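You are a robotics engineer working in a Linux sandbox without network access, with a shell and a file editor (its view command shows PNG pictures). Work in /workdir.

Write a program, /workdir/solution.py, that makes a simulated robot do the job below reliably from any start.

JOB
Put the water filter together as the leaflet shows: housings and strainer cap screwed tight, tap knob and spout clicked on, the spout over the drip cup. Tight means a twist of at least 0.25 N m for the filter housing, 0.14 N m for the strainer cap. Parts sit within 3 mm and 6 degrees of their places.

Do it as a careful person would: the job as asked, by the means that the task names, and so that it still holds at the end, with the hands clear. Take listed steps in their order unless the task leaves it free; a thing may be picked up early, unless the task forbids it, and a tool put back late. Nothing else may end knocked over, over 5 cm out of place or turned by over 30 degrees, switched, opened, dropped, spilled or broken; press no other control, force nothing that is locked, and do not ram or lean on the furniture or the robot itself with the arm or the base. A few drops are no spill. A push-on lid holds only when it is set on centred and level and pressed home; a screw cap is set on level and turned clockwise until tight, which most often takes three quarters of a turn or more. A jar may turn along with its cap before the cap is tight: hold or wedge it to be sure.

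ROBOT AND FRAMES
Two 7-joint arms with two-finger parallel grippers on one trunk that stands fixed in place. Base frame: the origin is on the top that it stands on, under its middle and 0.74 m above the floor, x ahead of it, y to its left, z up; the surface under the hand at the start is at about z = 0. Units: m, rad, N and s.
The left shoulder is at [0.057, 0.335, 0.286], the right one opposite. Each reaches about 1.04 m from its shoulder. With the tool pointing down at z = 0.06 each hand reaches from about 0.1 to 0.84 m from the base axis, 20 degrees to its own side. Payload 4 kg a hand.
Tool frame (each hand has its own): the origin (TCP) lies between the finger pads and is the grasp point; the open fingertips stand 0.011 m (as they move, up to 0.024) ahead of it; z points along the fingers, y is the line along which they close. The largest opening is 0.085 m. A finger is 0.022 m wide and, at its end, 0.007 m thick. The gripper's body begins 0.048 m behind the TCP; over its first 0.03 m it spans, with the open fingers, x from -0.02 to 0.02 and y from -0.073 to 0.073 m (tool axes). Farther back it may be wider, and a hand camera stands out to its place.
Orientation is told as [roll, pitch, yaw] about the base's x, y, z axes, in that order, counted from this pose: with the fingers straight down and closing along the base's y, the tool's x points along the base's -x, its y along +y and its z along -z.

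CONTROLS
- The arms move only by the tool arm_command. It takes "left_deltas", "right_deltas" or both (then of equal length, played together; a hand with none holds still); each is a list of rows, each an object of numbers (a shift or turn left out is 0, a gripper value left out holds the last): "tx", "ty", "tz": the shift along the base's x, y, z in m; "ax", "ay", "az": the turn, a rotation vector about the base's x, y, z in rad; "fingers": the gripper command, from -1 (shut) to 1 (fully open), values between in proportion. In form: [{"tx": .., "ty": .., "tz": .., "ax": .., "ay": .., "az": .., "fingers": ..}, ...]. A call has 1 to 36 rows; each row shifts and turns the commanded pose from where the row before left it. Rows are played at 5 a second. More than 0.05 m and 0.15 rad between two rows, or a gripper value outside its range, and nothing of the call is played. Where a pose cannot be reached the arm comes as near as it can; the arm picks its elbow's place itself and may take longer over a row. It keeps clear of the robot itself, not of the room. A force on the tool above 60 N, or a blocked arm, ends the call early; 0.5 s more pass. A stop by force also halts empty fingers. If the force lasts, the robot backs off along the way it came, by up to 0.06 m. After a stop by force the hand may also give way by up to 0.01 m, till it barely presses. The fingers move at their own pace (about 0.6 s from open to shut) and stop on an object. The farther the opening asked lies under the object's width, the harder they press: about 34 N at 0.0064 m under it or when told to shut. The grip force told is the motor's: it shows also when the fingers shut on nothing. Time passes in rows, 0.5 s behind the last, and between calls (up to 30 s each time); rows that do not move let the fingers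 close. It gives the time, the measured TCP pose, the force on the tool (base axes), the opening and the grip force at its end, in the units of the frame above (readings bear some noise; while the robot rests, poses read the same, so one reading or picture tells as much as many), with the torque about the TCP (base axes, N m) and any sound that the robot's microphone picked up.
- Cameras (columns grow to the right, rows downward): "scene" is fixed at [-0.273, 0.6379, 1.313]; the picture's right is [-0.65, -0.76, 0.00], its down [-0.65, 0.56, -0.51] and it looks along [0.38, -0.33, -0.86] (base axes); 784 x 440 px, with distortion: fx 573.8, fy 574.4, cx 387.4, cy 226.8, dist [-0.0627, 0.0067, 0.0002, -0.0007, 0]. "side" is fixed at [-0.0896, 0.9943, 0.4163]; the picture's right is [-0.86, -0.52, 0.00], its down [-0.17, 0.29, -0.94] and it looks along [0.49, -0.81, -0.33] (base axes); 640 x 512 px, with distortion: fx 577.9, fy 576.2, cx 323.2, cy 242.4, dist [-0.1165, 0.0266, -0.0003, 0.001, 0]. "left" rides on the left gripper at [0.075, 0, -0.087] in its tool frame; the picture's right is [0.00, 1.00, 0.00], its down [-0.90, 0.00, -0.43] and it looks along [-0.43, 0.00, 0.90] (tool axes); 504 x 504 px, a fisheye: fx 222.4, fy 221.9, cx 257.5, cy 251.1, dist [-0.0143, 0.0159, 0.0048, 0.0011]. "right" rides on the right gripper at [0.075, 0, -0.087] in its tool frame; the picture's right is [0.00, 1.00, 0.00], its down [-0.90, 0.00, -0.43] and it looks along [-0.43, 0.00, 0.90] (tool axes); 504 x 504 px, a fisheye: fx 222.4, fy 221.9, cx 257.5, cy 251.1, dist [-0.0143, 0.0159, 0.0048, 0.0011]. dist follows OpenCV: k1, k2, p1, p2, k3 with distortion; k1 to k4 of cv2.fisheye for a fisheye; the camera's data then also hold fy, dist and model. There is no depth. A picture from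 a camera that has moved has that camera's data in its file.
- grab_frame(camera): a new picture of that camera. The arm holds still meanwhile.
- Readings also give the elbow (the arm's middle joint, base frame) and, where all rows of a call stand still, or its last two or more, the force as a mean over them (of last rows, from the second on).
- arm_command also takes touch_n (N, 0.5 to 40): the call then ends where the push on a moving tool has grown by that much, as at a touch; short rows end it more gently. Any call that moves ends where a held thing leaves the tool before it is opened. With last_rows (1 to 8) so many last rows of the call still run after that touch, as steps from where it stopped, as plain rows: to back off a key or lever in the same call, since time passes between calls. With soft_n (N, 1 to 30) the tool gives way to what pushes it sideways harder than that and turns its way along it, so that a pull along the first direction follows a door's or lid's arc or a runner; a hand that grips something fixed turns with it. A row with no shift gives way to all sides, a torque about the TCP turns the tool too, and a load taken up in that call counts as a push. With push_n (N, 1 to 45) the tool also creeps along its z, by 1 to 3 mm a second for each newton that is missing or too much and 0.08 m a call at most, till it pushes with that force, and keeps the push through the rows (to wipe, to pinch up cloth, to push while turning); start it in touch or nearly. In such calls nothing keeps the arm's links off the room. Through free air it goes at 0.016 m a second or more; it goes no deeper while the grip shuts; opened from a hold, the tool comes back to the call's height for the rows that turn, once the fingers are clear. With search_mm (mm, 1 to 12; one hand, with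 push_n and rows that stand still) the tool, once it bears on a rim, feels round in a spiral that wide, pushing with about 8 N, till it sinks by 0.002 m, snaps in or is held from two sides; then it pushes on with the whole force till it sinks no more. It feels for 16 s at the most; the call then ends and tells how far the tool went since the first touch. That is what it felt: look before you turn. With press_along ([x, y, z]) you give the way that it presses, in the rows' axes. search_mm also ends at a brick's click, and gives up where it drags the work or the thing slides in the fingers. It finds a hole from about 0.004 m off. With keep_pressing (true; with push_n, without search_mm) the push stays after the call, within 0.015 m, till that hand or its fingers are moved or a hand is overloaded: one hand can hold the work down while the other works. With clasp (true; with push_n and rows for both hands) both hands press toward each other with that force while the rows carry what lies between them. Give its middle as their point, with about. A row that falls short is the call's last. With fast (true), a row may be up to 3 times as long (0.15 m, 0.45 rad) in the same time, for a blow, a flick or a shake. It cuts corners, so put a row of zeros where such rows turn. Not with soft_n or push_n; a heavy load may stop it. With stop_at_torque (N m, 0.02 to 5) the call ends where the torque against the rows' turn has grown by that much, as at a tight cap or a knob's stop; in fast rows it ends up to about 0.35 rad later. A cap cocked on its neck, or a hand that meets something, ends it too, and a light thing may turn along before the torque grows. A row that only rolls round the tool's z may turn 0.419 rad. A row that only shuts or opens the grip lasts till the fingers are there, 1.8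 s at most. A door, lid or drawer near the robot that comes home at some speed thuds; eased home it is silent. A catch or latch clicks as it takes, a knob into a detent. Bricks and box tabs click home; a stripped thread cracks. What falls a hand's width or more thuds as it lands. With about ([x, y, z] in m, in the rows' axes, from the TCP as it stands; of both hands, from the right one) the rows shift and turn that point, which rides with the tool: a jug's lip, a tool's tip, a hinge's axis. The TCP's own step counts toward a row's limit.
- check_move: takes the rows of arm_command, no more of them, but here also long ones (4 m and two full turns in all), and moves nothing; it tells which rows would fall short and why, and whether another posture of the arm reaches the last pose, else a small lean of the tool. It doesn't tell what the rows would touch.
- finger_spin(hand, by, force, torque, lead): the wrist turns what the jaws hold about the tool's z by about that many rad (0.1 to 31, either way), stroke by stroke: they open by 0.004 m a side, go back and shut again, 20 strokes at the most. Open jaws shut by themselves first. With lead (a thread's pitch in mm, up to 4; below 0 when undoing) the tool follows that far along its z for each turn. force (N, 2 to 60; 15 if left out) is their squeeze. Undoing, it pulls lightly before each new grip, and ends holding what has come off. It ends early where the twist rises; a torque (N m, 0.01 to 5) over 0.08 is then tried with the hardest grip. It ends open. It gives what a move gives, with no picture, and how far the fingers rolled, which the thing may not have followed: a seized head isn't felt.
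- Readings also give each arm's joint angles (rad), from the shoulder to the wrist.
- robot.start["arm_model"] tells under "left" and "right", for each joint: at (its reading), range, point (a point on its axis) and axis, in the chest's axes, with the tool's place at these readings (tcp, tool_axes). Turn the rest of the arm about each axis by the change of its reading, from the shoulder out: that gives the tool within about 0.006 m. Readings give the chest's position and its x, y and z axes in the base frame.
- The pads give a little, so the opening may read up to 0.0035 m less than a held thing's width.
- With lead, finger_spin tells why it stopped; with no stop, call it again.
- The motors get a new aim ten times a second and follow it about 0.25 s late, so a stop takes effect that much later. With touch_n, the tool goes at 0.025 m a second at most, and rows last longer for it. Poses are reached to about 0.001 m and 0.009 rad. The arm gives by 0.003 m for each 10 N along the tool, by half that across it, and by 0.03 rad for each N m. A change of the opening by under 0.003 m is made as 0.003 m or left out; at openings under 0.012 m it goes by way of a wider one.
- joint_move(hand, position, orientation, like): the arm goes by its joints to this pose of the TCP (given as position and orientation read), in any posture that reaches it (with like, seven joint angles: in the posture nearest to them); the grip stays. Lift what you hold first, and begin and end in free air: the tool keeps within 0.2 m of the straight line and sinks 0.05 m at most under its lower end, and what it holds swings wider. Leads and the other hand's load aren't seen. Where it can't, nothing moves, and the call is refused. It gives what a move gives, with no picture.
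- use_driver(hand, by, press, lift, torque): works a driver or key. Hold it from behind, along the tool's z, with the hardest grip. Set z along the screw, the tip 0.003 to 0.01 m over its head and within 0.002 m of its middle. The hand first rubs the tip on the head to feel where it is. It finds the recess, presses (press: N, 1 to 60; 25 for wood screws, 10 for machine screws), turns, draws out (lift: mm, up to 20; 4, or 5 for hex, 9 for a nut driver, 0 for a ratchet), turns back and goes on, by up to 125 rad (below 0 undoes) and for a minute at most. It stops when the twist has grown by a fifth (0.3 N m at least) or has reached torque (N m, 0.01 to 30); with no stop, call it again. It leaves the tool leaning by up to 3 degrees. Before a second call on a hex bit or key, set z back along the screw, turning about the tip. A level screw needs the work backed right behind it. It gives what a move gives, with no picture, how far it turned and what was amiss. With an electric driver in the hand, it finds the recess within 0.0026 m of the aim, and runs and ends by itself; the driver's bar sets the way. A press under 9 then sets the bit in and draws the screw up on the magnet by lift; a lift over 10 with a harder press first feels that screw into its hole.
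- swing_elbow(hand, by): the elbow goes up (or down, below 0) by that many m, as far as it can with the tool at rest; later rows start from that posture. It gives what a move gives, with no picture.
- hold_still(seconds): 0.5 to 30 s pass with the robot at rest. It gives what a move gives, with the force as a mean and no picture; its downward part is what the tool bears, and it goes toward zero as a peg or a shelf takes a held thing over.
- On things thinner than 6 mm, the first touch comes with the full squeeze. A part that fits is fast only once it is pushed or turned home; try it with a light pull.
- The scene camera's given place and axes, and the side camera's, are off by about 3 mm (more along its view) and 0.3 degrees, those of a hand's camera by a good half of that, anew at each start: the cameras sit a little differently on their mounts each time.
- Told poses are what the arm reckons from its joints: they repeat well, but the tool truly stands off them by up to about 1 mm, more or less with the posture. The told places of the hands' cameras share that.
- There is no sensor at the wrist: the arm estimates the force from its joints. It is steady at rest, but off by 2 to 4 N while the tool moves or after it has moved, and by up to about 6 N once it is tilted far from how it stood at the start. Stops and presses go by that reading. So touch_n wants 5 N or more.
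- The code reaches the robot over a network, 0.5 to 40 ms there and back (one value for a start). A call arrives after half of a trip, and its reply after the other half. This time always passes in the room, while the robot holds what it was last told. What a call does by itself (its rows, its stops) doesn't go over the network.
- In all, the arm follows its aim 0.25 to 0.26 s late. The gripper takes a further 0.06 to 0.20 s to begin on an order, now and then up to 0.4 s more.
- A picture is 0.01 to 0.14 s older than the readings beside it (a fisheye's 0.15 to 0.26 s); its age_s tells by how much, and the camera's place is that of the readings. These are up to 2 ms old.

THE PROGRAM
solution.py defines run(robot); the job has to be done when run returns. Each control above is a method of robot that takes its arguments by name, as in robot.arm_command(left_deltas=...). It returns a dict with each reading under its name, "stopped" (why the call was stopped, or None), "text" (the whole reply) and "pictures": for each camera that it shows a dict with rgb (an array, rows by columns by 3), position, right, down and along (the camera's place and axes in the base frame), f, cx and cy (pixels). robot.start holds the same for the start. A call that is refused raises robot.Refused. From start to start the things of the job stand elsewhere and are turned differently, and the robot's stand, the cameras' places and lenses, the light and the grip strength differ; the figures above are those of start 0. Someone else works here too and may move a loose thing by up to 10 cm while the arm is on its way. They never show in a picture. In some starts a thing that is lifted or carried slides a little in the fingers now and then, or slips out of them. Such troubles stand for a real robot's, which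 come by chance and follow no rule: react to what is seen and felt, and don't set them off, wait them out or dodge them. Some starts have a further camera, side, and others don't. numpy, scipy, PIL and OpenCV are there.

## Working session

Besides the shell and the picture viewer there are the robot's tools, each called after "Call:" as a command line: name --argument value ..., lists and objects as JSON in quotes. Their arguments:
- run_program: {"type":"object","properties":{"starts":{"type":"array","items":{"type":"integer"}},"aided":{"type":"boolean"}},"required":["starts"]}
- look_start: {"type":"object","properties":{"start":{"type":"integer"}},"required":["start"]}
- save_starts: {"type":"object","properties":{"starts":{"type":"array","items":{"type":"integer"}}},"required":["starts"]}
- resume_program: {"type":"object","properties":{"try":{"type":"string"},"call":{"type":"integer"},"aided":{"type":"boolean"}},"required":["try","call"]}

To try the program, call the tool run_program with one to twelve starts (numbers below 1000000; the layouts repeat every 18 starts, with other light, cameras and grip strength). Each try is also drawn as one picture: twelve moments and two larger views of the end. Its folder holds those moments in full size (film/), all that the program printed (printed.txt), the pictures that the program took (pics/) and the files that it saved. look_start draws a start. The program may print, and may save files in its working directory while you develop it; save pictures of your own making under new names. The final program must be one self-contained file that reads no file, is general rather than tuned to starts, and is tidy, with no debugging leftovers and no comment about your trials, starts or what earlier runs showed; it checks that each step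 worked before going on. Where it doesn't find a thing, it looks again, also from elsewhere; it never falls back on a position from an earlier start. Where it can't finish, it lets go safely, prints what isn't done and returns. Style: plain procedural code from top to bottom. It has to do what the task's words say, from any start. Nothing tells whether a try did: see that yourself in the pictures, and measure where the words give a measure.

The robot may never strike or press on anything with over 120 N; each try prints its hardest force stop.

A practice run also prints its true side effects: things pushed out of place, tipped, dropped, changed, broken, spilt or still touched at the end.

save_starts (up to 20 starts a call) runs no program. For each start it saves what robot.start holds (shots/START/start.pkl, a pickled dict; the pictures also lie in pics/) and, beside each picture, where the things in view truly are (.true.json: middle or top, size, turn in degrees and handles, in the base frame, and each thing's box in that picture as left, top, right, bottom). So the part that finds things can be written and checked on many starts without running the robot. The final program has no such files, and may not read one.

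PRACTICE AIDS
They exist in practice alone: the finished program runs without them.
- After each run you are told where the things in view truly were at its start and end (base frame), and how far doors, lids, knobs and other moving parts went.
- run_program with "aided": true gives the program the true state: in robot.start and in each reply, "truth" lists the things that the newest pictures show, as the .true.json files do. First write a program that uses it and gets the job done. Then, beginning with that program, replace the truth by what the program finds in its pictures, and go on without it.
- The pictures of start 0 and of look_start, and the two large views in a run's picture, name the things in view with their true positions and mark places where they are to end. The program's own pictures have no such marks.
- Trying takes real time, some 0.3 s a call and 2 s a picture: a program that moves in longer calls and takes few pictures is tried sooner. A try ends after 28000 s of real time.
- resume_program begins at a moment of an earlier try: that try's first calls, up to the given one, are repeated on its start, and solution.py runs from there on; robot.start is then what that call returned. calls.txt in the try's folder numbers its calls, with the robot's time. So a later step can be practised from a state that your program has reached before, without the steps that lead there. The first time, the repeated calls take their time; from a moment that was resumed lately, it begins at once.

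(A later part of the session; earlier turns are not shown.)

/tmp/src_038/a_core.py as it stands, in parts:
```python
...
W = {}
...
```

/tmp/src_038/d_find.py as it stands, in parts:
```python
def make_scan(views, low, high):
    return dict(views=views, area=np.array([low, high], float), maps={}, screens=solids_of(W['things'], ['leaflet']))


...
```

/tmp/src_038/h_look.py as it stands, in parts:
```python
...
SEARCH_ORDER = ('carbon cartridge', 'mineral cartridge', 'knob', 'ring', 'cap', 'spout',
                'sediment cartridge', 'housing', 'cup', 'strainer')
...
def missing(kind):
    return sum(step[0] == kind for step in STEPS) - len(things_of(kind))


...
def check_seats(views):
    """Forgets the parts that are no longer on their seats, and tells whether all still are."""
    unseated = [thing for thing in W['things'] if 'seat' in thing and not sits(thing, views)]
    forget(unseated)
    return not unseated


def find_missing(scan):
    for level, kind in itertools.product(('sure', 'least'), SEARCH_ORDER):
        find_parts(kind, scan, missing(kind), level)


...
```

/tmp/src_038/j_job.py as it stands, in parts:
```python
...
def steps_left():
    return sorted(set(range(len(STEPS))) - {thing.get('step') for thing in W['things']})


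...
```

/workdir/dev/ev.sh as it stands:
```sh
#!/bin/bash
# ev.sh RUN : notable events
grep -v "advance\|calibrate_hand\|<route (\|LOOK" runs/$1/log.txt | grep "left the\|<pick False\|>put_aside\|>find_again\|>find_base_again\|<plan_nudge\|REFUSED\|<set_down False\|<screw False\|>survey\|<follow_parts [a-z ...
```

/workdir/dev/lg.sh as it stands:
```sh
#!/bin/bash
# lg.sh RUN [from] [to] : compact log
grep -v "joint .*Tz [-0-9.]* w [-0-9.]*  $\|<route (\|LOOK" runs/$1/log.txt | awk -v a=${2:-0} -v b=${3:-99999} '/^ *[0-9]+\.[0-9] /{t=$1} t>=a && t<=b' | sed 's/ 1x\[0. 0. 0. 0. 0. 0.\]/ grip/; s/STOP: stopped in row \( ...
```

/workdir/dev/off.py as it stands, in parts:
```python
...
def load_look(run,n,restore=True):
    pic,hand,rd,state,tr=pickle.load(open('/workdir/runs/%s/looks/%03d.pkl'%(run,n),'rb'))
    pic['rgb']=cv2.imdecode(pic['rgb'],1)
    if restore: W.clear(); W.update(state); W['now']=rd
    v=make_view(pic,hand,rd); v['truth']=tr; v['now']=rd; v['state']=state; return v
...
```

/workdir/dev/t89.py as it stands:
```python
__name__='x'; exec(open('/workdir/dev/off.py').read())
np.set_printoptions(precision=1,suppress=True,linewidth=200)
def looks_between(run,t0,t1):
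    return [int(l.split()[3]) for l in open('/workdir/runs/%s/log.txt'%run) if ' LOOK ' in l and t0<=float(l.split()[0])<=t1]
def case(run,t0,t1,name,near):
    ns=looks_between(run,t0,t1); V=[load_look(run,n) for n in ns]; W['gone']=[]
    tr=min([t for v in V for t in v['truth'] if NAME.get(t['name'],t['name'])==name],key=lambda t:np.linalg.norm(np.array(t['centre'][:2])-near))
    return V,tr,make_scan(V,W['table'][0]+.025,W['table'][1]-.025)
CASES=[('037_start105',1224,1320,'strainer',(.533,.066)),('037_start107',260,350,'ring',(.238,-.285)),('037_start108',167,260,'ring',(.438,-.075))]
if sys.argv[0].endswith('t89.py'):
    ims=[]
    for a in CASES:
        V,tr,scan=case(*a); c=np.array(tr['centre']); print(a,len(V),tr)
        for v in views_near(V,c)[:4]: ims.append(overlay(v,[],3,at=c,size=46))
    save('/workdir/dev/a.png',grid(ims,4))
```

Call:
run_program --starts '[107,108,109,111,89,90,91,92,93,94]' --aided true

```text
start 107: the program ran to its end; ended at 439 s after 220 calls; force stops 0; side effects: none; picture: runs/038_start107/film.png
truly, at the start (base frame, m): water filter base middle [0.254, -0.192, 0.029], turned 100.0 degrees; sealing ring middle [0.2, 0.21, 0.015], turned -90.0 degrees; sediment cartridge middle [0.305, 0.105, 0.052], turned 75.0 degrees; sealing ring middle [0.2, 0.122, 0.015], turned -90.0 degrees; carbon cartridge middle [0.05, -0.603, 0.048], turned -119.0 degrees; sealing ring middle [0.2, -0.465, 0.015], turned -90.0 degrees; mineral cartridge middle [0.068, 0.048, 0.048], turned -93.0 degrees; mesh strainer middle [0.059, -0.129, 0.016], turned 74.0 degrees; drip cup middle [0.1, -0.431, 0.012], turned -22.0 degrees; filter housing middle [0.489, 0.161, 0.027], turned -125.0 degrees; filter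 housing middle [0.374, 0.064, 0.031], turned 179.0 degrees; filter housing middle [0.547, -0.534, 0.027], turned 95.0 degrees; strainer cap middle [0.307, 0.331, 0.015], turned -50.0 degrees; spout middle [0.353, -0.58, 0.071], turned -90.0 degrees; tap knob middle [0.261, -0.551, 0.015], turned -4.0 degrees; water filter leaflet middle [0.542, -0.19, 0.133], turned -90.0 degrees
truly, at the end (base frame, m): water filter base middle [0.254, -0.192, 0.029], turned 100.0 degrees; sealing ring middle [0.227, -0.237, 0.039], turned 44.0 degrees; sediment cartridge middle [0.305, 0.105, 0.052], turned 75.0 degrees; sealing ring middle [0.243, -0.316, 0.039], turned 30.0 degrees; carbon cartridge middle [0.05, -0.603, 0.048], turned -119.0 degrees; sealing ring middle [0.214, -0.159, 0.039], turned -137.0 degrees; mineral cartridge middle [0.068, 0.048, 0.048], turned -93.0 degrees; mesh strainer middle [0.059, -0.129, 0.016], turned 74.0 degrees; drip cup middle [0.1, -0.431, 0.012], turned -22.0 degrees; filter housing middle [0.489, 0.161, 0.027], turned -125.0 degrees; filter housing middle [0.374, 0.064, 0.031], turned 178.0 degrees; filter housing middle [0.547, -0.534, 0.027], turned 95.0 degrees; strainer cap middle [0.307, 0.331, 0.015], turned -50.0 degrees; spout middle [0.353, -0.58, 0.071], turned -90.0 degrees; tap knob middle [0.261, -0.551, 0.015], turned -4.0 degrees
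The water filter is put together.
sim 439 s, cpu 46 s, 178 MB, 220 calls

start 108: the program ran to its end; ended at 447 s after 224 calls; force stops 0; side effects: none; picture: runs/038_start108/film.png
truly, at the start (base frame, m): water filter base middle [0.334, 0.061, 0.029], turned -79.0 degrees; sealing ring middle [0.25, 0.46, 0.015], turned -90.0 degrees; sediment cartridge middle [0.382, 0.346, 0.052], turned -55.0 degrees; sealing ring middle [0.25, 0.372, 0.015], turned -90.0 degrees; carbon cartridge middle [0.413, -0.25, 0.052], turned 2.0 degrees; sealing ring middle [0.228, -0.208, 0.015], turned -85.0 degrees; mineral cartridge middle [0.4, 0.455, 0.052], turned -56.0 degrees; mesh strainer middle [0.392, 0.525, 0.016], turned -93.0 degrees; drip cup middle [0.55, -0.222, 0.012], turned 90.0 degrees; filter housing middle [0.586, 0.382, 0.027], turned -34.0 degrees; filter housing middle [0.138, 0.477, 0.027], turned -111.0 degrees; filter housing middle [0.383, -0.453, 0.027], turned -33.0 degrees; strainer cap middle [0.179, 0.16, 0.015], turned 72.0 degrees; spout middle [0.389, -0.31, 0.071], turned -85.0 degrees; tap knob middle [0.366, -0.262, 0.015], turned 9.0 degrees; water filter leaflet middle [0.603, 0.064, 0.133], turned -89.0 degrees
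truly, at the end (base frame, m): water filter base middle [0.334, 0.061, 0.029], turned -79.0 degrees; sealing ring middle [0.374, 0.027, 0.039], turned -80.0 degrees; sediment cartridge middle [0.382, 0.346, 0.052], turned -55.0 degrees; sealing ring middle [0.361, 0.106, 0.039], turned -101.0 degrees; carbon cartridge middle [0.413, -0.25, 0.052], turned 2.0 degrees; sealing ring middle [0.346, 0.185, 0.039], turned -95.0 degrees; mineral cartridge middle [0.4, 0.455, 0.052], turned -56.0 degrees; mesh strainer middle [0.392, 0.525, 0.016], turned -93.0 degrees; drip cup middle [0.55, -0.222, 0.012], turned 90.0 degrees; filter housing middle [0.586, 0.382, 0.027], turned -34.0 degrees; filter housing middle [0.138, 0.477, 0.027], turned -111.0 degrees; filter housing middle [0.383, -0.453, 0.027], turned -33.0 degrees; strainer cap middle [0.179, 0.16, 0.015], turned 72.0 degrees; spout middle [0.389, -0.31, 0.071], turned -85.0 degrees; tap knob middle [0.366, -0.262, 0.015], turned 9.0 degrees
The water filter is put together.
sim 447 s, cpu 48 s, 177 MB, 224 calls

start 109: the program ran to its end; ended at 1804 s after 895 calls; force stops 0; side effects: none; picture: runs/038_start109/film.png
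truly, at the start (base frame, m): water filter base middle [0.35, 0.067, 0.029], turned -92.0 degrees; sealing ring middle [0.248, 0.452, 0.015], turned -93.0 degrees; sediment cartridge middle [0.312, 0.388, 0.052], turned 48.0 degrees; sealing ring middle [0.243, 0.365, 0.015], turned -93.0 degrees; carbon cartridge middle [0.286, -0.382, 0.052], turned 104.0 degrees; sealing ring middle [0.257, -0.239, 0.015], turned -89.0 degrees; mineral cartridge middle [0.19, 0.547, 0.048], turned 38.0 degrees; mesh strainer middle [0.172, 0.455, 0.008], turned -114.0 degrees; drip cup middle [0.176, -0.005, 0.012], turned -17.0 degrees; filter housing middle [0.295, 0.579, 0.027], turned 141.0 degrees; filter housing middle [0.579, 0.353, 0.027], turned 75.0 degrees; filter housing middle [0.153, -0.177, 0.027], turned -89.0 degrees; strainer cap middle [0.176, 0.138, 0.015], turned -67.0 degrees; spout middle [0.411, -0.351, 0.071], turned -89.0 degrees; tap knob middle [0.328, -0.282, 0.015], turned 17.0 degrees; water filter leaflet middle [0.592, 0.06, 0.133], turned -90.0 degrees
truly, at the end (base frame, m): water filter base middle [0.349, 0.068, 0.029], turned -91.0 degrees; sealing ring middle [0.381, 0.027, 0.039], turned -176.0 degrees; sediment cartridge middle [0.386, 0.188, 0.084], turned 18.0 degrees; sealing ring middle [0.386, 0.187, 0.039], turned -42.0 degrees; carbon cartridge middle [0.384, 0.107, 0.084], turned 157.0 degrees; sealing ring middle [0.385, 0.107, 0.038], turned -104.0 degrees; mineral cartridge middle [0.383, 0.028, 0.084], turned -63.0 degrees; mesh strainer middle [0.172, 0.455, 0.008], turned -114.0 degrees; drip cup middle [0.176, -0.005, 0.012], turned -17.0 degrees; filter housing middle [0.382, 0.027, 0.102], turned -89.0 degrees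; filter housing middle [0.386, 0.187, 0.094], turned 94.0 degrees; filter housing middle [0.384, 0.107, 0.094], turned -44.0 degrees; strainer cap middle [0.176, 0.138, 0.015], turned -67.0 degrees; spout middle [0.411, -0.351, 0.071], turned -89.0 degrees; tap knob middle [0.328, -0.282, 0.015], turned 17.0 degrees; water filter leaflet middle [0.592, 0.06, 0.133], turned -90.0 degrees
debug time limit
sim 1804 s, cpu 139 s, 169 MB, 896 calls

start 111: the program ran to its end; ended at 1800 s after 942 calls; force stops 0; side effects: none; picture: runs/038_start111/film.png
truly, at the start (base frame, m): water filter base middle [0.343, -0.148, 0.029], turned -87.0 degrees; sealing ring middle [0.242, 0.25, 0.015], turned -88.0 degrees; sediment cartridge middle [0.343, 0.197, 0.052], turned -175.0 degrees; sealing ring middle [0.245, 0.162, 0.015], turned -88.0 degrees; carbon cartridge middle [0.202, -0.227, 0.048], turned -155.0 degrees; sealing ring middle [0.25, -0.415, 0.015], turned -90.0 degrees; mineral cartridge middle [0.174, -0.12, 0.048], turned -4.0 degrees; mesh strainer middle [0.454, 0.096, 0.02], turned -42.0 degrees; drip cup middle [0.299, -0.541, 0.016], turned -115.0 degrees; filter housing middle [0.211, 0.367, 0.027], turned -34.0 degrees; filter housing middle [0.384, 0.37, 0.027], turned -1.0 degrees; filter housing middle [0.31, -0.665, 0.027], turned -14.0 degrees; strainer cap middle [0.406, 0.257, 0.019], turned -25.0 degrees; spout middle [0.403, -0.53, 0.071], turned -90.0 degrees; tap knob middle [0.371, -0.467, 0.015], turned 4.0 degrees; water filter leaflet middle [0.603, -0.087, 0.133], turned -89.0 degrees
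truly, at the end (base frame, m): water filter base middle [0.343, -0.149, 0.029], turned -87.0 degrees; sealing ring middle [0.379, -0.187, 0.038], turned 132.0 degrees; sediment cartridge middle [0.371, -0.028, 0.084], turned 173.0 degrees; sealing ring middle [0.371, -0.028, 0.038], turned 137.0 degrees; carbon cartridge middle [0.376, -0.109, 0.084], turned -133.0 degrees; sealing ring middle [0.376, -0.107, 0.039], turned -109.0 degrees; mineral cartridge middle [0.379, -0.187, 0.084], turned 19.0 degrees; mesh strainer middle [0.288, -0.032, 0.052], turned 94.0 degrees; drip cup middle [0.299, -0.541, 0.016], turned -115.0 degrees; filter housing middle [0.371, -0.028, 0.094], turned 163.0 degrees; filter housing middle [0.375, -0.108, 0.094], turned -87.0 degrees; filter housing middle [0.379, -0.187, 0.094], turned -102.0 degrees; strainer cap middle [0.287, -0.032, 0.064], turned 171.0 degrees; spout middle [0.403, -0.53, 0.071], turned -90.0 degrees; tap knob middle [0.371, -0.467, 0.015], turned 4.0 degrees; cartridge tray middle [0.336, 0.182, 0.006], turned -88.0 degrees
debug time limit
sim 1800 s, cpu 128 s, 176 MB, 943 calls

start 89: the program ran to its end; ended at 700 s after 366 calls; force stops 0; side effects: none; picture: runs/038_start89/film.png
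truly, at the start (base frame, m): water filter base middle [0.254, -0.192, 0.029], turned 100.0 degrees; sealing ring middle [0.2, 0.21, 0.015], turned -90.0 degrees; sediment cartridge middle [0.305, 0.105, 0.052], turned 75.0 degrees; sealing ring middle [0.2, 0.122, 0.015], turned -90.0 degrees; carbon cartridge middle [0.05, -0.603, 0.048], turned -119.0 degrees; sealing ring middle [0.2, -0.465, 0.015], turned -90.0 degrees; mineral cartridge middle [0.068, 0.048, 0.048], turned -93.0 degrees; mesh strainer middle [0.058, -0.129, 0.016], turned 74.0 degrees; drip cup middle [0.1, -0.431, 0.012], turned -22.0 degrees; filter housing middle [0.49, 0.16, 0.027], turned -125.0 degrees; filter housing middle [0.374, 0.064, 0.031], turned 179.0 degrees; filter housing middle [0.547, -0.534, 0.027], turned 95.0 degrees; strainer cap middle [0.307, 0.331, 0.015], turned -50.0 degrees; spout middle [0.353, -0.58, 0.071], turned -90.0 degrees; tap knob middle [0.261, -0.551, 0.015], turned -4.0 degrees; water filter leaflet middle [0.542, -0.19, 0.133], turned -90.0 degrees
truly, at the end (base frame, m): water filter base middle [0.254, -0.192, 0.029], turned 100.0 degrees; sealing ring middle [0.227, -0.237, 0.039], turned 124.0 degrees; sediment cartridge middle [0.305, 0.105, 0.052], turned 75.0 degrees; sealing ring middle [0.243, -0.316, 0.039], turned 31.0 degrees; carbon cartridge middle [0.05, -0.603, 0.048], turned -119.0 degrees; sealing ring middle [0.212, -0.158, 0.039], turned -140.0 degrees; mineral cartridge middle [0.068, 0.048, 0.048], turned -93.0 degrees; mesh strainer middle [0.058, -0.129, 0.016], turned 74.0 degrees; drip cup middle [0.1, -0.431, 0.012], turned -22.0 degrees; filter housing middle [0.49, 0.16, 0.027], turned -125.0 degrees; filter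 housing middle [0.374, 0.064, 0.031], turned 34.0 degrees; filter housing middle [0.547, -0.534, 0.027], turned 95.0 degrees; strainer cap middle [0.307, 0.331, 0.015], turned -50.0 degrees; spout middle [0.353, -0.58, 0.071], turned -90.0 degrees; tap knob middle [0.261, -0.551, 0.015], turned -5.0 degrees
The water filter is put together.
sim 700 s, cpu 61 s, 177 MB, 366 calls

start 90: the program ran to its end; ended at 883 s after 459 calls; force stops 0; side effects: none; picture: runs/038_start90/film.png
truly, at the start (base frame, m): water filter base middle [0.334, 0.061, 0.029], turned -79.0 degrees; sealing ring middle [0.25, 0.46, 0.015], turned -90.0 degrees; sediment cartridge middle [0.382, 0.346, 0.052], turned -55.0 degrees; sealing ring middle [0.25, 0.372, 0.015], turned -90.0 degrees; carbon cartridge middle [0.413, -0.25, 0.052], turned 2.0 degrees; sealing ring middle [0.228, -0.208, 0.015], turned -85.0 degrees; mineral cartridge middle [0.4, 0.455, 0.052], turned -56.0 degrees; mesh strainer middle [0.392, 0.525, 0.016], turned -93.0 degrees; drip cup middle [0.55, -0.222, 0.012], turned 90.0 degrees; filter housing middle [0.586, 0.382, 0.027], turned -34.0 degrees; filter housing middle [0.138, 0.477, 0.027], turned -111.0 degrees; filter housing middle [0.383, -0.453, 0.027], turned -33.0 degrees; strainer cap middle [0.179, 0.16, 0.015], turned 72.0 degrees; spout middle [0.389, -0.31, 0.071], turned -85.0 degrees; tap knob middle [0.366, -0.262, 0.015], turned 9.0 degrees; cartridge tray middle [0.342, 0.39, 0.006], turned -90.0 degrees
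truly, at the end (base frame, m): water filter base middle [0.334, 0.061, 0.029], turned -79.0 degrees; sealing ring middle [0.345, 0.185, 0.039], turned -82.0 degrees; sediment cartridge middle [0.382, 0.346, 0.052], turned -55.0 degrees; sealing ring middle [0.359, 0.107, 0.039], turned -79.0 degrees; carbon cartridge middle [0.413, -0.25, 0.052], turned 2.0 degrees; sealing ring middle [0.376, 0.029, 0.039], turned 155.0 degrees; mineral cartridge middle [0.4, 0.455, 0.052], turned -56.0 degrees; mesh strainer middle [0.392, 0.525, 0.016], turned -93.0 degrees; drip cup middle [0.55, -0.222, 0.012], turned 90.0 degrees; filter housing middle [0.586, 0.382, 0.027], turned -34.0 degrees; filter housing middle [0.138, 0.477, 0.027], turned -111.0 degrees; filter housing middle [0.383, -0.453, 0.027], turned -33.0 degrees; strainer cap middle [0.179, 0.16, 0.015], turned 72.0 degrees; spout middle [0.389, -0.31, 0.071], turned -85.0 degrees; tap knob middle [0.366, -0.262, 0.015], turned 9.0 degrees
The water filter is put together.
sim 883 s, cpu 89 s, 176 MB, 459 calls

start 91: the program ran to its end; ended at 706 s after 353 calls; force stops 0; side effects: none; picture: runs/038_start91/film.png
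truly, at the start (base frame, m): water filter base middle [0.35, 0.067, 0.029], turned -92.0 degrees; sealing ring middle [0.248, 0.452, 0.015], turned -93.0 degrees; sediment cartridge middle [0.312, 0.388, 0.052], turned 48.0 degrees; sealing ring middle [0.243, 0.364, 0.015], turned -93.0 degrees; carbon cartridge middle [0.285, -0.382, 0.052], turned 104.0 degrees; sealing ring middle [0.256, -0.239, 0.015], turned -89.0 degrees; mineral cartridge middle [0.19, 0.547, 0.048], turned 38.0 degrees; mesh strainer middle [0.173, 0.455, 0.008], turned -114.0 degrees; drip cup middle [0.176, -0.005, 0.012], turned -17.0 degrees; filter housing middle [0.295, 0.579, 0.027], turned 141.0 degrees; filter housing middle [0.58, 0.353, 0.027], turned 75.0 degrees; filter housing middle [0.153, -0.177, 0.027], turned -89.0 degrees; strainer cap middle [0.176, 0.138, 0.015], turned -67.0 degrees; spout middle [0.411, -0.351, 0.071], turned -89.0 degrees; tap knob middle [0.328, -0.282, 0.015], turned 17.0 degrees; water filter leaflet middle [0.592, 0.06, 0.133], turned -90.0 degrees
truly, at the end (base frame, m): water filter base middle [0.35, 0.067, 0.029], turned -92.0 degrees; sealing ring middle [0.383, 0.026, 0.039], turned -164.0 degrees; sediment cartridge middle [0.312, 0.388, 0.052], turned 48.0 degrees; sealing ring middle [0.388, 0.186, 0.039], turned -31.0 degrees; carbon cartridge middle [0.285, -0.382, 0.052], turned 104.0 degrees; sealing ring middle [0.384, 0.106, 0.039], turned -160.0 degrees; mineral cartridge middle [0.19, 0.547, 0.048], turned 38.0 degrees; mesh strainer middle [0.173, 0.455, 0.008], turned -114.0 degrees; drip cup middle [0.176, -0.005, 0.012], turned -17.0 degrees; filter housing middle [0.295, 0.579, 0.027], turned 141.0 degrees; filter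 housing middle [0.58, 0.353, 0.027], turned 75.0 degrees; filter housing middle [0.153, -0.177, 0.027], turned -89.0 degrees; strainer cap middle [0.176, 0.138, 0.015], turned -67.0 degrees; spout middle [0.411, -0.351, 0.071], turned -89.0 degrees; tap knob middle [0.328, -0.282, 0.015], turned 17.0 degrees
The water filter is put together.
sim 706 s, cpu 70 s, 182 MB, 353 calls

start 92: the program ran to its end; ended at 701 s after 357 calls; force stops 0; side effects: none; picture: runs/038_start92/film.png
truly, at the start (base frame, m): water filter base middle [0.342, -0.14, 0.029], turned -90.0 degrees; sealing ring middle [0.25, 0.26, 0.015], turned -90.0 degrees; sediment cartridge middle [0.359, 0.172, 0.052], turned 175.0 degrees; sealing ring middle [0.25, 0.172, 0.015], turned -90.0 degrees; carbon cartridge middle [0.261, -0.502, 0.052], turned 32.0 degrees; sealing ring middle [0.25, -0.415, 0.015], turned -90.0 degrees; mineral cartridge middle [0.314, 0.349, 0.048], turned 74.0 degrees; mesh strainer middle [0.326, 0.118, 0.02], turned 24.0 degrees; drip cup middle [0.159, -0.601, 0.012], turned -8.0 degrees; filter housing middle [0.533, 0.216, 0.027], turned -101.0 degrees; filter housing middle [0.199, -0.027, 0.027], turned -103.0 degrees; filter housing middle [0.174, -0.223, 0.027], turned 111.0 degrees; strainer cap middle [0.581, 0.334, 0.015], turned 52.0 degrees; spout middle [0.403, -0.53, 0.071], turned -90.0 degrees; tap knob middle [0.333, -0.411, 0.015], turned -100.0 degrees; cartridge tray middle [0.342, 0.19, 0.006], turned -90.0 degrees
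truly, at the end (base frame, m): water filter base middle [0.342, -0.14, 0.029], turned -90.0 degrees; sealing ring middle [0.376, -0.1, 0.039], turned -82.0 degrees; sediment cartridge middle [0.359, 0.172, 0.052], turned 175.0 degrees; sealing ring middle [0.376, -0.019, 0.039], turned -52.0 degrees; carbon cartridge middle [0.261, -0.502, 0.052], turned 32.0 degrees; sealing ring middle [0.376, -0.18, 0.039], turned -144.0 degrees; mineral cartridge middle [0.314, 0.349, 0.048], turned 74.0 degrees; mesh strainer middle [0.326, 0.118, 0.02], turned 24.0 degrees; drip cup middle [0.159, -0.601, 0.012], turned -8.0 degrees; filter housing middle [0.533, 0.216, 0.027], turned -101.0 degrees; filter housing middle [0.199, -0.027, 0.027], turned -103.0 degrees; filter housing middle [0.174, -0.223, 0.027], turned 111.0 degrees; strainer cap middle [0.581, 0.334, 0.015], turned 52.0 degrees; spout middle [0.403, -0.53, 0.071], turned -90.0 degrees; tap knob middle [0.333, -0.411, 0.015], turned -100.0 degrees
The water filter is put together.
sim 700 s, cpu 64 s, 179 MB, 357 calls

start 93: the program ran to its end; ended at 703 s after 358 calls; force stops 0; side effects: none; picture: runs/038_start93/film.png
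truly, at the start (base frame, m): water filter base middle [0.343, -0.148, 0.029], turned -87.0 degrees; sealing ring middle [0.242, 0.25, 0.015], turned -88.0 degrees; sediment cartridge middle [0.343, 0.197, 0.052], turned -175.0 degrees; sealing ring middle [0.245, 0.162, 0.015], turned -88.0 degrees; carbon cartridge middle [0.202, -0.227, 0.048], turned -155.0 degrees; sealing ring middle [0.25, -0.415, 0.015], turned -90.0 degrees; mineral cartridge middle [0.174, -0.12, 0.048], turned -4.0 degrees; mesh strainer middle [0.454, 0.096, 0.02], turned -42.0 degrees; drip cup middle [0.299, -0.541, 0.016], turned -115.0 degrees; filter housing middle [0.211, 0.367, 0.027], turned -34.0 degrees; filter housing middle [0.384, 0.37, 0.027], turned -1.0 degrees; filter housing middle [0.31, -0.665, 0.027], turned -14.0 degrees; strainer cap middle [0.406, 0.257, 0.019], turned -25.0 degrees; spout middle [0.403, -0.53, 0.071], turned -90.0 degrees; tap knob middle [0.371, -0.467, 0.015], turned 4.0 degrees; water filter leaflet middle [0.603, -0.087, 0.133], turned -89.0 degrees
truly, at the end (base frame, m): water filter base middle [0.343, -0.148, 0.029], turned -87.0 degrees; sealing ring middle [0.374, -0.107, 0.039], turned 153.0 degrees; sediment cartridge middle [0.343, 0.197, 0.052], turned -175.0 degrees; sealing ring middle [0.37, -0.027, 0.039], turned -14.0 degrees; carbon cartridge middle [0.202, -0.227, 0.048], turned -155.0 degrees; sealing ring middle [0.379, -0.186, 0.039], turned 45.0 degrees; mineral cartridge middle [0.174, -0.12, 0.048], turned -4.0 degrees; mesh strainer middle [0.454, 0.096, 0.02], turned -42.0 degrees; drip cup middle [0.299, -0.541, 0.016], turned -115.0 degrees; filter housing middle [0.211, 0.367, 0.027], turned -34.0 degrees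; filter housing middle [0.384, 0.37, 0.027], turned -1.0 degrees; filter housing middle [0.31, -0.665, 0.027], turned -14.0 degrees; strainer cap middle [0.406, 0.257, 0.019], turned -25.0 degrees; spout middle [0.403, -0.53, 0.071], turned -90.0 degrees; tap knob middle [0.371, -0.467, 0.015], turned 4.0 degrees
The water filter is put together.
sim 704 s, cpu 61 s, 175 MB, 358 calls

start 94: the program ran to its end; ended at 721 s after 366 calls; force stops 0; side effects: none; picture: runs/038_start94/film.png
truly, at the start (base frame, m): water filter base middle [0.287, -0.172, 0.029], turned -88.0 degrees; sealing ring middle [0.193, 0.248, 0.015], turned -91.0 degrees; sediment cartridge middle [0.284, 0.172, 0.052], turned -91.0 degrees; sealing ring middle [0.191, 0.16, 0.015], turned -91.0 degrees; carbon cartridge middle [0.213, -0.635, 0.052], turned 150.0 degrees; sealing ring middle [0.175, -0.502, 0.015], turned -87.0 degrees; mineral cartridge middle [0.108, -0.032, 0.048], turned 41.0 degrees; mesh strainer middle [0.521, 0.227, 0.016], turned 33.0 degrees; drip cup middle [0.557, -0.558, 0.012], turned 136.0 degrees; filter housing middle [0.282, 0.347, 0.027], turned 170.0 degrees; filter housing middle [0.323, 0.256, 0.031], turned 152.0 degrees; filter housing middle [0.357, -0.541, 0.031], turned -171.0 degrees; strainer cap middle [0.162, -0.123, 0.015], turned 49.0 degrees; spout middle [0.334, -0.608, 0.071], turned -87.0 degrees; tap knob middle [0.263, -0.508, 0.015], turned -161.0 degrees; water filter leaflet middle [0.516, -0.204, 0.133], turned -89.0 degrees
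truly, at the end (base frame, m): water filter base middle [0.287, -0.172, 0.029], turned -88.0 degrees; sealing ring middle [0.322, -0.211, 0.039], turned -119.0 degrees; sediment cartridge middle [0.284, 0.172, 0.052], turned -91.0 degrees; sealing ring middle [0.317, -0.051, 0.039], turned -70.0 degrees; carbon cartridge middle [0.213, -0.635, 0.052], turned 150.0 degrees; sealing ring middle [0.319, -0.131, 0.039], turned -45.0 degrees; mineral cartridge middle [0.108, -0.032, 0.048], turned 41.0 degrees; mesh strainer middle [0.521, 0.227, 0.016], turned 33.0 degrees; drip cup middle [0.557, -0.558, 0.012], turned 136.0 degrees; filter housing middle [0.282, 0.347, 0.027], turned 170.0 degrees; filter housing middle [0.322, 0.259, 0.031], turned 98.0 degrees; filter housing middle [0.357, -0.541, 0.031], turned -171.0 degrees; strainer cap middle [0.162, -0.123, 0.015], turned 49.0 degrees; spout middle [0.334, -0.608, 0.071], turned -87.0 degrees; tap knob middle [0.263, -0.508, 0.015], turned -161.0 degrees
The water filter is put together.
sim 720 s, cpu 63 s, 172 MB, 366 calls
```

```bash
cd /workdir; for k in 109 111; do echo "== $k"; W=150 dev/ev.sh 038_start$k | tail -22; tail -3 runs/038_start$k/log.txt | cut -c1-150; done; for k in 107 108 89 90 91 92 93 94; do echo "== $k"; W=120 dev/ev.sh 038_start$k | grep "find_parts (ring\|unhook\|pick False\|>survey$"; done
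```

```text
== 109
 833.3 <pick False [cpu 1.8]
 868.9 FORCED DROP lift housing
 872.0 <put False 
 872.0 >put_aside hous left
 892.1 >survey (view,view,view)
 962.1 <find_parts (hous) hous@[181. 612. 53.] err [-0.2 0.3 0.1] tilt 0.0/180 m0.80 [cpu 3.1]
1001.5 #500 l 7x[ 0.4 0.4 125.8 -0. 0.1 0. ] -> [ 156.1 -215.5 146.2] F [-0.1 -2.8 2.5] Tz -0.05 w 44.5 STOP: stopped in row 5 (left hand): the held t
1001.5 <put False 
1001.5 >put_aside hous left
1026.5 >survey (view,view,view)
1098.0 <find_parts (hous) hous@[ 107. -185. 28.] err [0.5 0.3 0.5] tilt 89.6/90 m0.67 [cpu 3.0]
1341.7 #661 REFUSED it found no way there; nothing moved
1393.7 #691 l 7x[ 0.1 0.5 126.5 0. -0. 0. ] -> [ 154.2 -146.5 187.1] F [-1.5 -1.8 2.2] Tz 0.05 w 44.5 STOP: stopped in row 7 (left hand): the held thi
1393.7 <put False 
1393.7 >put_aside hous left
1415.9 >survey (view,view,view)
1487.0 <find_parts (hous) hous@[ 189. -181. 27.] err [0.2 1.1 0. ] tilt 89.3/90 m0.80 [cpu 3.3]
1578.1 #779 l 7x[ 0.1 -0.1 125.2 0. 0.1 -0. ] -> [ 225.2 -111.8 185. ] F [-1. -3.8 1. ] Tz -0.27 w 44.5 STOP: stopped in row 7 (left hand): the held t
1578.1 <put False 
1578.1 >put_aside hous left
1598.0 >survey (view,view,view)
1669.8 <find_parts (hous) hous@[ 165. -106. 27.] err [0.4 1.2 0.3] tilt 89.8/90 m0.78 [cpu 3.1]
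1798.0    #893 arm_c l 20x[   0.     0.    -1.3    0.     0.  -160. ] {'stop_at_torque': 0.45} -> [381.6  26.8 157.5] F [-3.1 -3.   6.6] Tz 0.24 w 52.
1799.3    #894 arm_c l 1x[0. 0. 0. 0. 0. 0.]  -> [381.5  26.9 157.4] F [-0.3 -1.8  3.7] Tz 0.14 w 65.2  
1803.9    #895 arm_c l 20x[  0.1  -0.6  -0.    0.   -0.  160. ]  -> [382.6  26.8 156.4] F [ 1.2 -1.5  1.9] Tz 0.15 w 65.2  
== 111
 529.5 <sits False sedi@[371. -28. 84.] err [ 0.4 -1. -0.3] tilt 0.0/0 m0.33 
 529.5 >find_again sedi
 552.4 <find_parts (sedi) sedi@[371. -27. 83.] err [ 0.4 -0.3 -0.6] tilt 0.0/0 m0.74 [cpu 1.1]
 655.3 FORCED DROP swing housing
 657.9 <put False 
 657.9 >put_aside hous left
 677.5 >survey (view,view,view)
 740.4 <find_parts (hous) hous@[457. 379. 28.] err [ 0.7 -0.5 1.3] tilt 89.9/90 m0.76 [cpu 2.6]
 928.3 #499 REFUSED it found no way there; nothing moved
1229.0 FORCED DROP lift strainer
1231.6 <put False 
1231.6 >put_aside stra right
1256.2 >survey (view,view,view)
1324.9 <find_parts (stra) stra@[468. 89. 13.] err [-0.6 0.7 -4.1] tilt 89.8/70 m0.73 [cpu 8.8]
1324.9 <plan_nudge (right,<[478.2 65.7 37.1] 17deg>,[-0. 0. -0.],False) [cpu 5.7]
1371.1 >find_again stra
1391.5 <find_parts (stra) stra@[448. 125. 12.] err [ 1. -2. -0.1] tilt 89.9/90 m0.74 [cpu 4.5]
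1516.3 FORCED DROP lift cap
1519.2 <put False 
1519.2 >put_aside cap right
1544.1 >survey (view,view,view)
1607.1 <find_parts (cap) cap@[447. 208. 19.] err [ 0.9 -1.2 0. ] tilt 0.0/180 m0.80 [cpu 1.7]
1795.7    #940 arm_c r 1x[0. 0. 0. 0. 0. 0.]  -> [287.4 -33.2  85.1] F [ 0.8  0.8 -1.3] Tz -0.10 w 36.1  
1798.7    #941 arm_c r 12x[  0.    0.   -0.5   0.    0.  -90. ] {'stop_at_torque': 0.33} -> [286.9 -31.5  84.7] F [ 0.4  4.5 -0.2] Tz 0.02 w 36.1  
1800.2    #942 arm_c r 1x[0. 0. 0. 0. 0. 0.]  -> [287.  -31.5  84.7] F [ 1.6  0.5 -0.2] Tz -0.09 w 46.7  
== 107
 356.8 <find_parts (ring) ring@[ 237. -285. 52.] err [-0.8 0.3 0.9] tilt 18.0/17 m0.69 [cpu 4.1]
== 108
 252.5 <find_parts (ring) ring@[454. 5. 3.] err [-1.4 0.1 -0.5] tilt 0.0/180 m0.86 [cpu 1.1]
== 89
 187.4 >unhook ring [ 0.9 0.3 -0. ]
 378.6 <find_parts (ring) ring@[ 215. -156. 50.] err [-0.3 0.2 -1.1] tilt 26.9/27 m0.85 [cpu 2.0]
 498.0 <find_parts (ring) ring@[186. -81. 39.] err [-0.4 -0.3 -0.5] tilt 0.0/0 m0.89 [cpu 2.0]
 619.1 <find_parts (ring) ring@[177. -87. 49.] err [ 0.2 0.3 -0.4] tilt 22.4/22 m0.86 [cpu 2.3]
== 90
 248.3 <find_parts (ring) ring@[249. 364. 14.] err [-0.4 0. -0.6] tilt 0.0/0 m0.84 [cpu 1.1]
 396.9 <find_parts (ring) ring@[ 143. -279. 3.] err [ 2. 0.4 -0.5] tilt 0.0/0 m0.88 [cpu 1.1]
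 521.7 <find_parts (ring) ring@[291. 311. 6.] err [-0.5 0. -0.5] tilt 0.0/0 m0.88 [cpu 1.2]
 557.5 <pick False 
 585.4 <pick False 
 657.3 <pick False 
 684.0 <pick False 
 703.9 <pick False 
 768.6 <pick False 
 783.6 <pick False 
 805.7 <pick False 
== 91
 329.4 <find_parts (ring) ring@[291. -43. 43.] err [-0.5 -0.4 0.2] tilt 9.9/170 m0.85 [cpu 5.0]
 449.9 <find_parts (ring) ring@[298. -50. 44.] err [-0.7 0.9 -1. ] tilt 12.9/167 m0.87 [cpu 5.2]
 579.2 <find_parts (ring) ring@[296. -35. 43.] err [-0.1 0.2 -0.2] tilt 8.8/171 m0.85 [cpu 2.4]
== 92
 377.5 <find_parts (ring) ring@[ 377. -177. 50.] err [ 0.5 -0. -0.5] tilt 21.8/27 m0.81 [cpu 1.8]
 501.9 <find_parts (ring) ring@[ 377. -199. 51.] err [ 0.5 -0. -0.4] tilt 26.9/27 m0.73 [cpu 4.1]
 622.6 <find_parts (ring) ring@[319. -63. 39.] err [ 0.6 0.1 -0.4] tilt 0.0/0 m0.81 [cpu 2.3]
== 93
 248.7 <find_parts (ring) ring@[252. 163. 15.] err [-0.9 0.7 -0.5] tilt 0.0/0 m0.92 [cpu 1.2]
 397.2 <find_parts (ring) ring@[ 224. -312. 3.] err [ 0.3 1.3 -0.4] tilt 0.0/180 m0.92 [cpu 1.3]
 520.6 <find_parts (ring) ring@[376. -29. 51.] err [-0.2 1.7 0.1] tilt 28.3/29 m0.82 [cpu 2.2]
== 94
 175.4 >unhook ring [-0.7 -0.7 -0. ]
 313.4 <find_parts (ring) ring@[193. 222. 12.] err [ 0.2 0. -0.1] tilt 11.7/11 m0.88 
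 445.9 <find_parts (ring) ring@[230. 129. 10.] err [ 0.6 -0.4 -0.8] tilt 8.4/9 m0.89 [cpu 1.2]
 575.0 <find_parts (ring) ring@[137. 264. 10.] err [ 0.3 1.4 -0.8] tilt 18.8/19 m0.81 
 629.4 >unhook ring [-1. -0. -0.]
```

```bash
cd /workdir; cat > dev/t91.py <<'E'
import sys; sys.argv=['x']; exec(open('/workdir/dev/t89.py').read())
for run,t0,t1 in (('037_start109',1083,1175.3),('037_start111',1428,1511.6)):
    V=[load_look(run,n) for n in looks_between(run,t0,t1)]
    scan=make_scan(V,W['table'][0]+.025,W['table'][1]-.025)
    print(run,len(V),{k:missing(k) for k in SEARCH_ORDER if missing(k)})
    find_missing(scan); ok=check_seats(V)
    print(' seats ok',ok,'missing',{k:missing(k) for k in SEARCH_ORDER if missing(k)},'next',steps_left()[:2])
E
python dev/t91.py; W=175 dev/lg.sh 038_start90 521 830 | grep -v "^[ 0-9.]*#[0-9]* joint\|advance\|calibrate" | head -70
```

```text
037_start109 15 {'housing': 1}
 seats ok True missing {} next [7, 8]
037_start111 15 {'cap': 1}
 seats ok True missing {} next [10, 11]
 521.7 <find_parts (ring) ring@[291. 311. 6.] err [-0.5 0. -0.5] tilt 0.0/0 m0.88 [cpu 1.2]
 521.7 >check_seats (view,view,view,view,view,view)
 521.7 <check_seats True 
 521.7 <survey None 
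 leaf@[509.3 61.7 0.6] tilt 0 m0.53
 base@[335. 61. 29.] err [0.8 0.1 0.2] tilt 0.0/0 yaw -79.4/-79.0 m0.76
 carb@[ 413. -251. 52.] err [-0.2 -0.9 -0.4] tilt 0.0/0 m0.88
 mine@[400. 456. 51.] err [-0.1 1.3 -0.6] tilt 0.0/0 m0.79
 knob@[ 366. -263. 15.] err [-0.3 -0.6 -0.1] tilt 0.0/0 m0.79
 ring@[250. 461. 14.] err [-0.4 0.8 -0.7] tilt 0.0/0 m0.81
 cap@[179. 160. 15.] err [-0.3 -0. 0. ] tilt 0.0/0 m0.86
 spou@[ 390. -310. 70.] err [ 0.9 -0.4 -1.3] tilt 2.0/2 m0.55
 hous@[137. 477. 28.] err [-0.6 0.1 0.7] tilt 90.0/90 m0.82
 hous@[ 383. -453. 28.] err [ 0.1 -0.2 1. ] tilt 89.9/90 m0.73
 hous@[587. 384. 29.] err [0.6 2. 1.9] tilt 89.5/90 m0.74
 cup@[ 550. -223. 12.] err [ 0.4 -0.5 -0.1] tilt 0.0/0 m0.78
 stra@[392. 527. 16.] err [0.4 2. 0.1] tilt 0.0/0 m0.68
 sedi@[382. 346. 51.] err [ 0.3 0.3 -0.6] tilt 0.0/0 m0.62
 ring@[ 142. -279. 3.] err [ 0.7 -0. -0.4] tilt 0.0/0 m0.79
 tray@[340. 387.5 -0.3] tilt 0 m0.55
 tray@[ 323.3 -255.7 -0.3] tilt 0 m0.49
 ring@[291. 311. 6.] err [-0.5 0. -0.5] tilt 0.0/0 m0.88
 table [ -95. -615. 715. 680.] [cpu 3.8]
 521.7 <put_aside None [cpu 4.0]
 521.7 <plan_move (2.668,right,<[257.4 429.3 33.7] 24deg>,0.007,None) 
 521.7 <plan_move (3.467,left,<[ 153.1 -258.2 25.1] 0deg>,0.007,None) 
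 521.7 <plan_move (2.544,right,<[268.3 302.5 28.9] 0deg>,0.007,None) 
 521.7 >pick ring right <[268.3 302.5 28.9] 0deg> 0.007
 542.9 #258 r grip -> [268.4 302.8 174.2] F [-0.4 0.8 -1.3] Tz 0.01 w 14.8 
 543.9 <follow_parts None ring@[291. 310. 6.] err [-0.3 -1. -0.5] tilt 0.0/0 m0.83 
 548.5 #261 r 20x[ 0.1 -1.6 -95.3 0.2 -0.1 0.6] {'touch_n': 7} -> [268.3 301. 77.9] F [-0.6 0.8 0.3] Tz 0.12 w 14.8 
 549.5 <follow_parts None ring@[291. 310. 7.] err [-0.4 -0.8 -0.5] tilt 0.0/0 m0.80 
 550.3 #264 r 1x[-0.1 1.3 0.8 -0.3 0.1 -2. ] -> [267.7 302.2 79.2] F [ 0.1 -0.3 -0.8] Tz 0.04 w 14.8 
 553.2 #265 r 11x[ 0.4 0.1 -50.3 0.2 -0.2 -0.1] {'touch_n': 7} -> [268.4 301.8 36.2] F [-1.1 -0.5 -0.5] Tz 0.13 w 14.8 STOP11 touch
 554.3 #266 r 2x[-0.3 0.5 -7.3 -0.3 0. -0.1] {'touch_n': 7} -> [268. 302. 36.3] F [-1.6 -0.3 -0.7] Tz -0.16 w 14.8 STOP2 touch
 555.6 #267 r 4x[-0. -0.1 20. 0. 0. 0. ] {'touch_n': 12} -> [268.4 302.2 56.4] F [ 0. -0.1 -2.1] Tz -0.02 w 14.8 
 556.4 #268 r 1x[-0.5 -0.3 29.9 -0. 0.1 0.1] -> [268. 302. 86.8] F [-0.4 -0.9 -0.5] Tz 0.05 w 14.8 
 557.5 #269 r 3x[-0.1 -0.1 87.2 -0. 0.1 0.1] -> [267.5 301.8 174.1] F [-1.4 0.4 -0.4] Tz 0.15 w 14.8 
 557.5 <pick False 
 557.5 <plan_move (2.423,right,<[252.3 427.8 33.7] 24deg>,0.007,None) 
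 557.5 <plan_move (3.717,left,<[ 153.1 -258.2 25.1] 0deg>,0.007,None) [cpu 1.6]
 557.5 <plan_move (2.408,right,<[268.1 302.3 28.9] 0deg>,0.007,None) 
 557.5 >pick ring right <[268.1 302.3 28.9] 0deg> 0.007
 571.2 #271 r grip -> [268.3 302.1 173.5] F [ 0.6 -1.2 -2.3] Tz 0.03 w 14.8 
 572.2 <follow_parts None ring@[291. 311. 7.] err [-0.3 -0.1 -0.5] tilt 0.0/0 m0.81 
 576.5 #274 r 19x[ -0.1 0.9 -94.6 -0.1 0.2 -0.2] {'touch_n': 7} -> [268.3 302.3 78.1] F [ 0.4 0.2 -0.4] Tz 0.02 w 14.8 
 577.5 <follow_parts None ring@[291. 311. 7.] err [-0.1 -0.1 -0.4] tilt 0.0/0 m0.83 
 578.3 #277 r 1x[ 0.9 -0.4 -0.2 -0.2 -0.2 3. ] -> [268.5 302. 79.2] F [-0.1 -1. -0.4] Tz 0.02 w 14.8 
 581.2 #278 r 11x[ 0.4 -0.1 -50.2 0. 0.2 0.1] {'touch_n': 7} -> [269. 301.5 36.3] F [-1.1 -1.2 -0.1] Tz 0.09 w 14.8 STOP11 touch
 582.3 #279 r 2x[-0.1 0.4 -7.3 0.3 -0.2 0. ] {'touch_n': 7} -> [269.3 302.2 36.4] F [-0.6 -0.9 0.2] Tz -0.05 w 14.8 STOP2 touch
 583.6 #280 r 4x[ 0. 0. 20. 0. 0. 0.] {'touch_n': 12} -> [269.2 301.8 56.5] F [-0.7 -0.1 -2.2] Tz -0.01 w 14.8 
 584.3 #281 r 1x[ 0.2 0.4 29.9 -0.1 0.1 0. ] -> [269.8 301.9 85.7] F [-0.6 -1. -1.7] Tz 0.06 w 14.8 
 585.4 #282 r 3x[-0.4 0.3 88.3 0. 0. 0. ] -> [269. 302.1 174.8] F [ 0.4 -0.5 -2.1] Tz -0.21 w 14.8 
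 585.4 <pick False 
 585.4 <plan_move (2.423,right,<[252.3 427.8 33.7] 24deg>,0.007,None) 
 585.4 <plan_move (3.717,left,<[ 153.1 -258.2 25.1] 0deg>,0.007,None) [cpu 1.7]
 585.4 <plan_move (2.486,right,<[267.3 314.1 29. ] 0deg>,0.007,None) [cpu 1.0]
 585.4 >pick ring right <[252.3 427.8 33.7] 24deg> 0.007
 594.3 #284 r grip -> [254.1 407.6 171.6] F [-0.9 -1.6 -1.8] Tz -0.05 w 14.8 
 595.3 <follow_parts None ring@[249. 459. 14.] err [-0.7 -0.5 -0.6] tilt 0.0/0 m0.87 
 599.8 #287 r 19x[ 0.5 -0.7 -92.3 -0.1 -0. 0.4] {'touch_n': 7} -> [253.7 407.5 78.5] F [-0.5 -1.6 0.3] Tz 0.15 w 14.8 
 600.8 <follow_parts None ring@[249. 460. 14.] err [-0.6 -0.1 -0.6] tilt 0.0/0 m0.81 
 601.7 #290 r 1x[ 0.7 -0.2 0.4 0.1 0. -0.3] -> [254.6 407.1 78.7] F [-0.6 -0.8 -0.4] Tz 0.18 w 14.8 
 604.2 #291 r 10x[ -2.2 20.5 -44.9 0.1 0. 0.2] {'touch_n': 7} -> [252.8 427.6 33.9] F [-1. -0.9 -1.5] Tz 0.10 w 14.8 
 605.1 #292 r grip -> [252.9 427.7 34.1] F [-0.6 -1. -0.9] Tz 0.16 w 8.4 
 606.6 #293 r 5x[-0.1 -0.1 24.8 -0.1 -0.1 0. ] {'touch_n': 12} -> [252.7 427.2 59.1] F [ 0.3 0.3 -1.6] Tz 0.20 w 8.4 
 608.5 #294 r 6x[ 0.1 0.4 112.9 -0.1 -0. 0. ] -> [252.5 427.9 171.6] F [-1.4 -0.8 -2.2] Tz -0.01 w 8.4 
 608.5 <pick True 
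 608.5 >put ring right <[346.2 185.3 38.7] 0deg> <[-120. 34. 38.5] 0deg>
 618.1 <follow_load True ring@[346. 185. 153.] err [-0.2 0.2 0.3] tilt 1.2/0 m0.78 
```

```bash
cd /workdir; grep -n "plan_move\|held thing left\|>pick hous" runs/038_start109/log.txt | awk '$2>830' | sed 's/  */ /g' | cut -d: -f2- | cut -c1-150; for t in "990 1002" "1383 1394" "1568 1579"; do W=150 dev/lg.sh 038_start109 $t | tail -6; echo; done
```

```text
 833.3 <plan_move (2.61,left,<[ 157.5 -222.2 40.3] 10deg>,0.054,<[120. 70. 27.] 90deg>) [cpu 3.3]
 833.3 <plan_move (2.15,left,<[185.7 608.9 39.1] 35deg>,0.054,None) 
 833.3 >pick hous left <[185.7 608.9 39.1] 35deg> 0.054
 962.1 <plan_move (2.647,left,<[ 157.4 -217.2 40.3] 10deg>,0.054,<[120. 70. 27.] 90deg>) [cpu 3.7]
 962.1 <plan_move None [cpu 3.3]
 962.1 >pick hous left <[ 157.4 -217.2 40.3] 10deg> 0.054
1098.0 <plan_move (6.531,left,<[168. 614.6 102. ] 55deg>,0.054,<[120. 70. 27.] 90deg>) [cpu 3.7]
1098.0 <plan_move (2.907,left,<[ 117.2 -223.7 41.5] 20deg>,0.054,<[120. 70. 27.] 90deg>) [cpu 3.7]
1098.0 >pick hous left <[ 117.2 -223.7 41.5] 20deg> 0.054
1162.1 <plan_move (4.079,left,<[172.8 613.7 98.5] 55deg>,0.054,<[ 180. -110. 27.] 90deg>) [cpu 3.9]
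1162.1 <plan_move (1.691,left,<[168.7 67.8 39.2] 36deg>,0.054,None) 
1162.1 >pick hous left <[168.7 67.8 39.2] 36deg> 0.054
1318.7 <plan_move (6.211,left,<[168. 614.6 107. ] 55deg>,0.054,<[ 180. -110. 27.] 90deg>) [cpu 3.4]
1318.7 >pick hous left <[168. 614.6 107. ] 55deg> 0.054
1369.8 <plan_move (2.49,left,<[ 157.5 -149. 42.2] 0deg>,0.054,<[120. 70. 27.] 90deg>) [cpu 3.4]
1369.8 >pick hous left <[ 157.5 -149. 42.2] 0deg> 0.054
1487.0 <plan_move (2.761,left,<[ 177.5 -219.3 41.7] 1deg>,0.054,<[ 180. -110. 27.] 90deg>) [cpu 3.7]
1487.0 >pick hous left <[ 177.5 -219.3 41.7] 1deg> 0.054
1558.8 <plan_move (1.437,left,<[ 225.3 -111.3 34.4] 36deg>,0.054,None) 
1558.8 >pick hous left <[ 225.3 -111.3 34.4] 36deg> 0.054
1669.8 <plan_move (2.512,left,<[ 144.6 -145.8 42.3] 0deg>,0.054,<[120. 70. 27.] 90deg>) [cpu 3.6]
1669.8 >pick hous left <[ 144.6 -145.8 42.3] 0deg> 0.054
1729.9 <plan_move (1.703,left,<[168.7 67.8 39.2] 36deg>,0.054,None) 
1729.9 >pick hous left <[168.7 67.8 39.2] 36deg> 0.054
1001.5 #500 l 7x[ 0.4 0.4 125.8 -0. 0.1 0. ] -> [ 156.1 -215.5 146.2] F [-0.1 -2.8 2.5] Tz -0.05 w 44.5 STOP5 the held thing left the tool; the comman
1001.5 <pick True 
1001.5 >put hous left <[120. 70. 27.] 90deg>
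1001.5 <put False 
1001.5 >put_aside hous left
1001.5 >let_go left

1393.7 #691 l 7x[ 0.1 0.5 126.5 0. -0. 0. ] -> [ 154.2 -146.5 187.1] F [-1.5 -1.8 2.2] Tz 0.05 w 44.5 STOP7 the held thing left the tool; the commande
1393.7 <pick True 
1393.7 >put hous left <[120. 70. 27.] 90deg>
1393.7 <put False 
1393.7 >put_aside hous left
1393.7 >let_go left

1578.1 >put hous left <[383.5 27.7 103.1] 0deg> <[ 40. 34. 103.] 0deg>
1578.1 <put False 
1578.1 >put_aside hous left
1578.1 >let_go left
1578.9 #780 l grip -> [ 225.3 -111.8 184.8] F [-1.1 -3.8 0.8] Tz -0.33 w 44.5 
1578.9 <let_go None 
```

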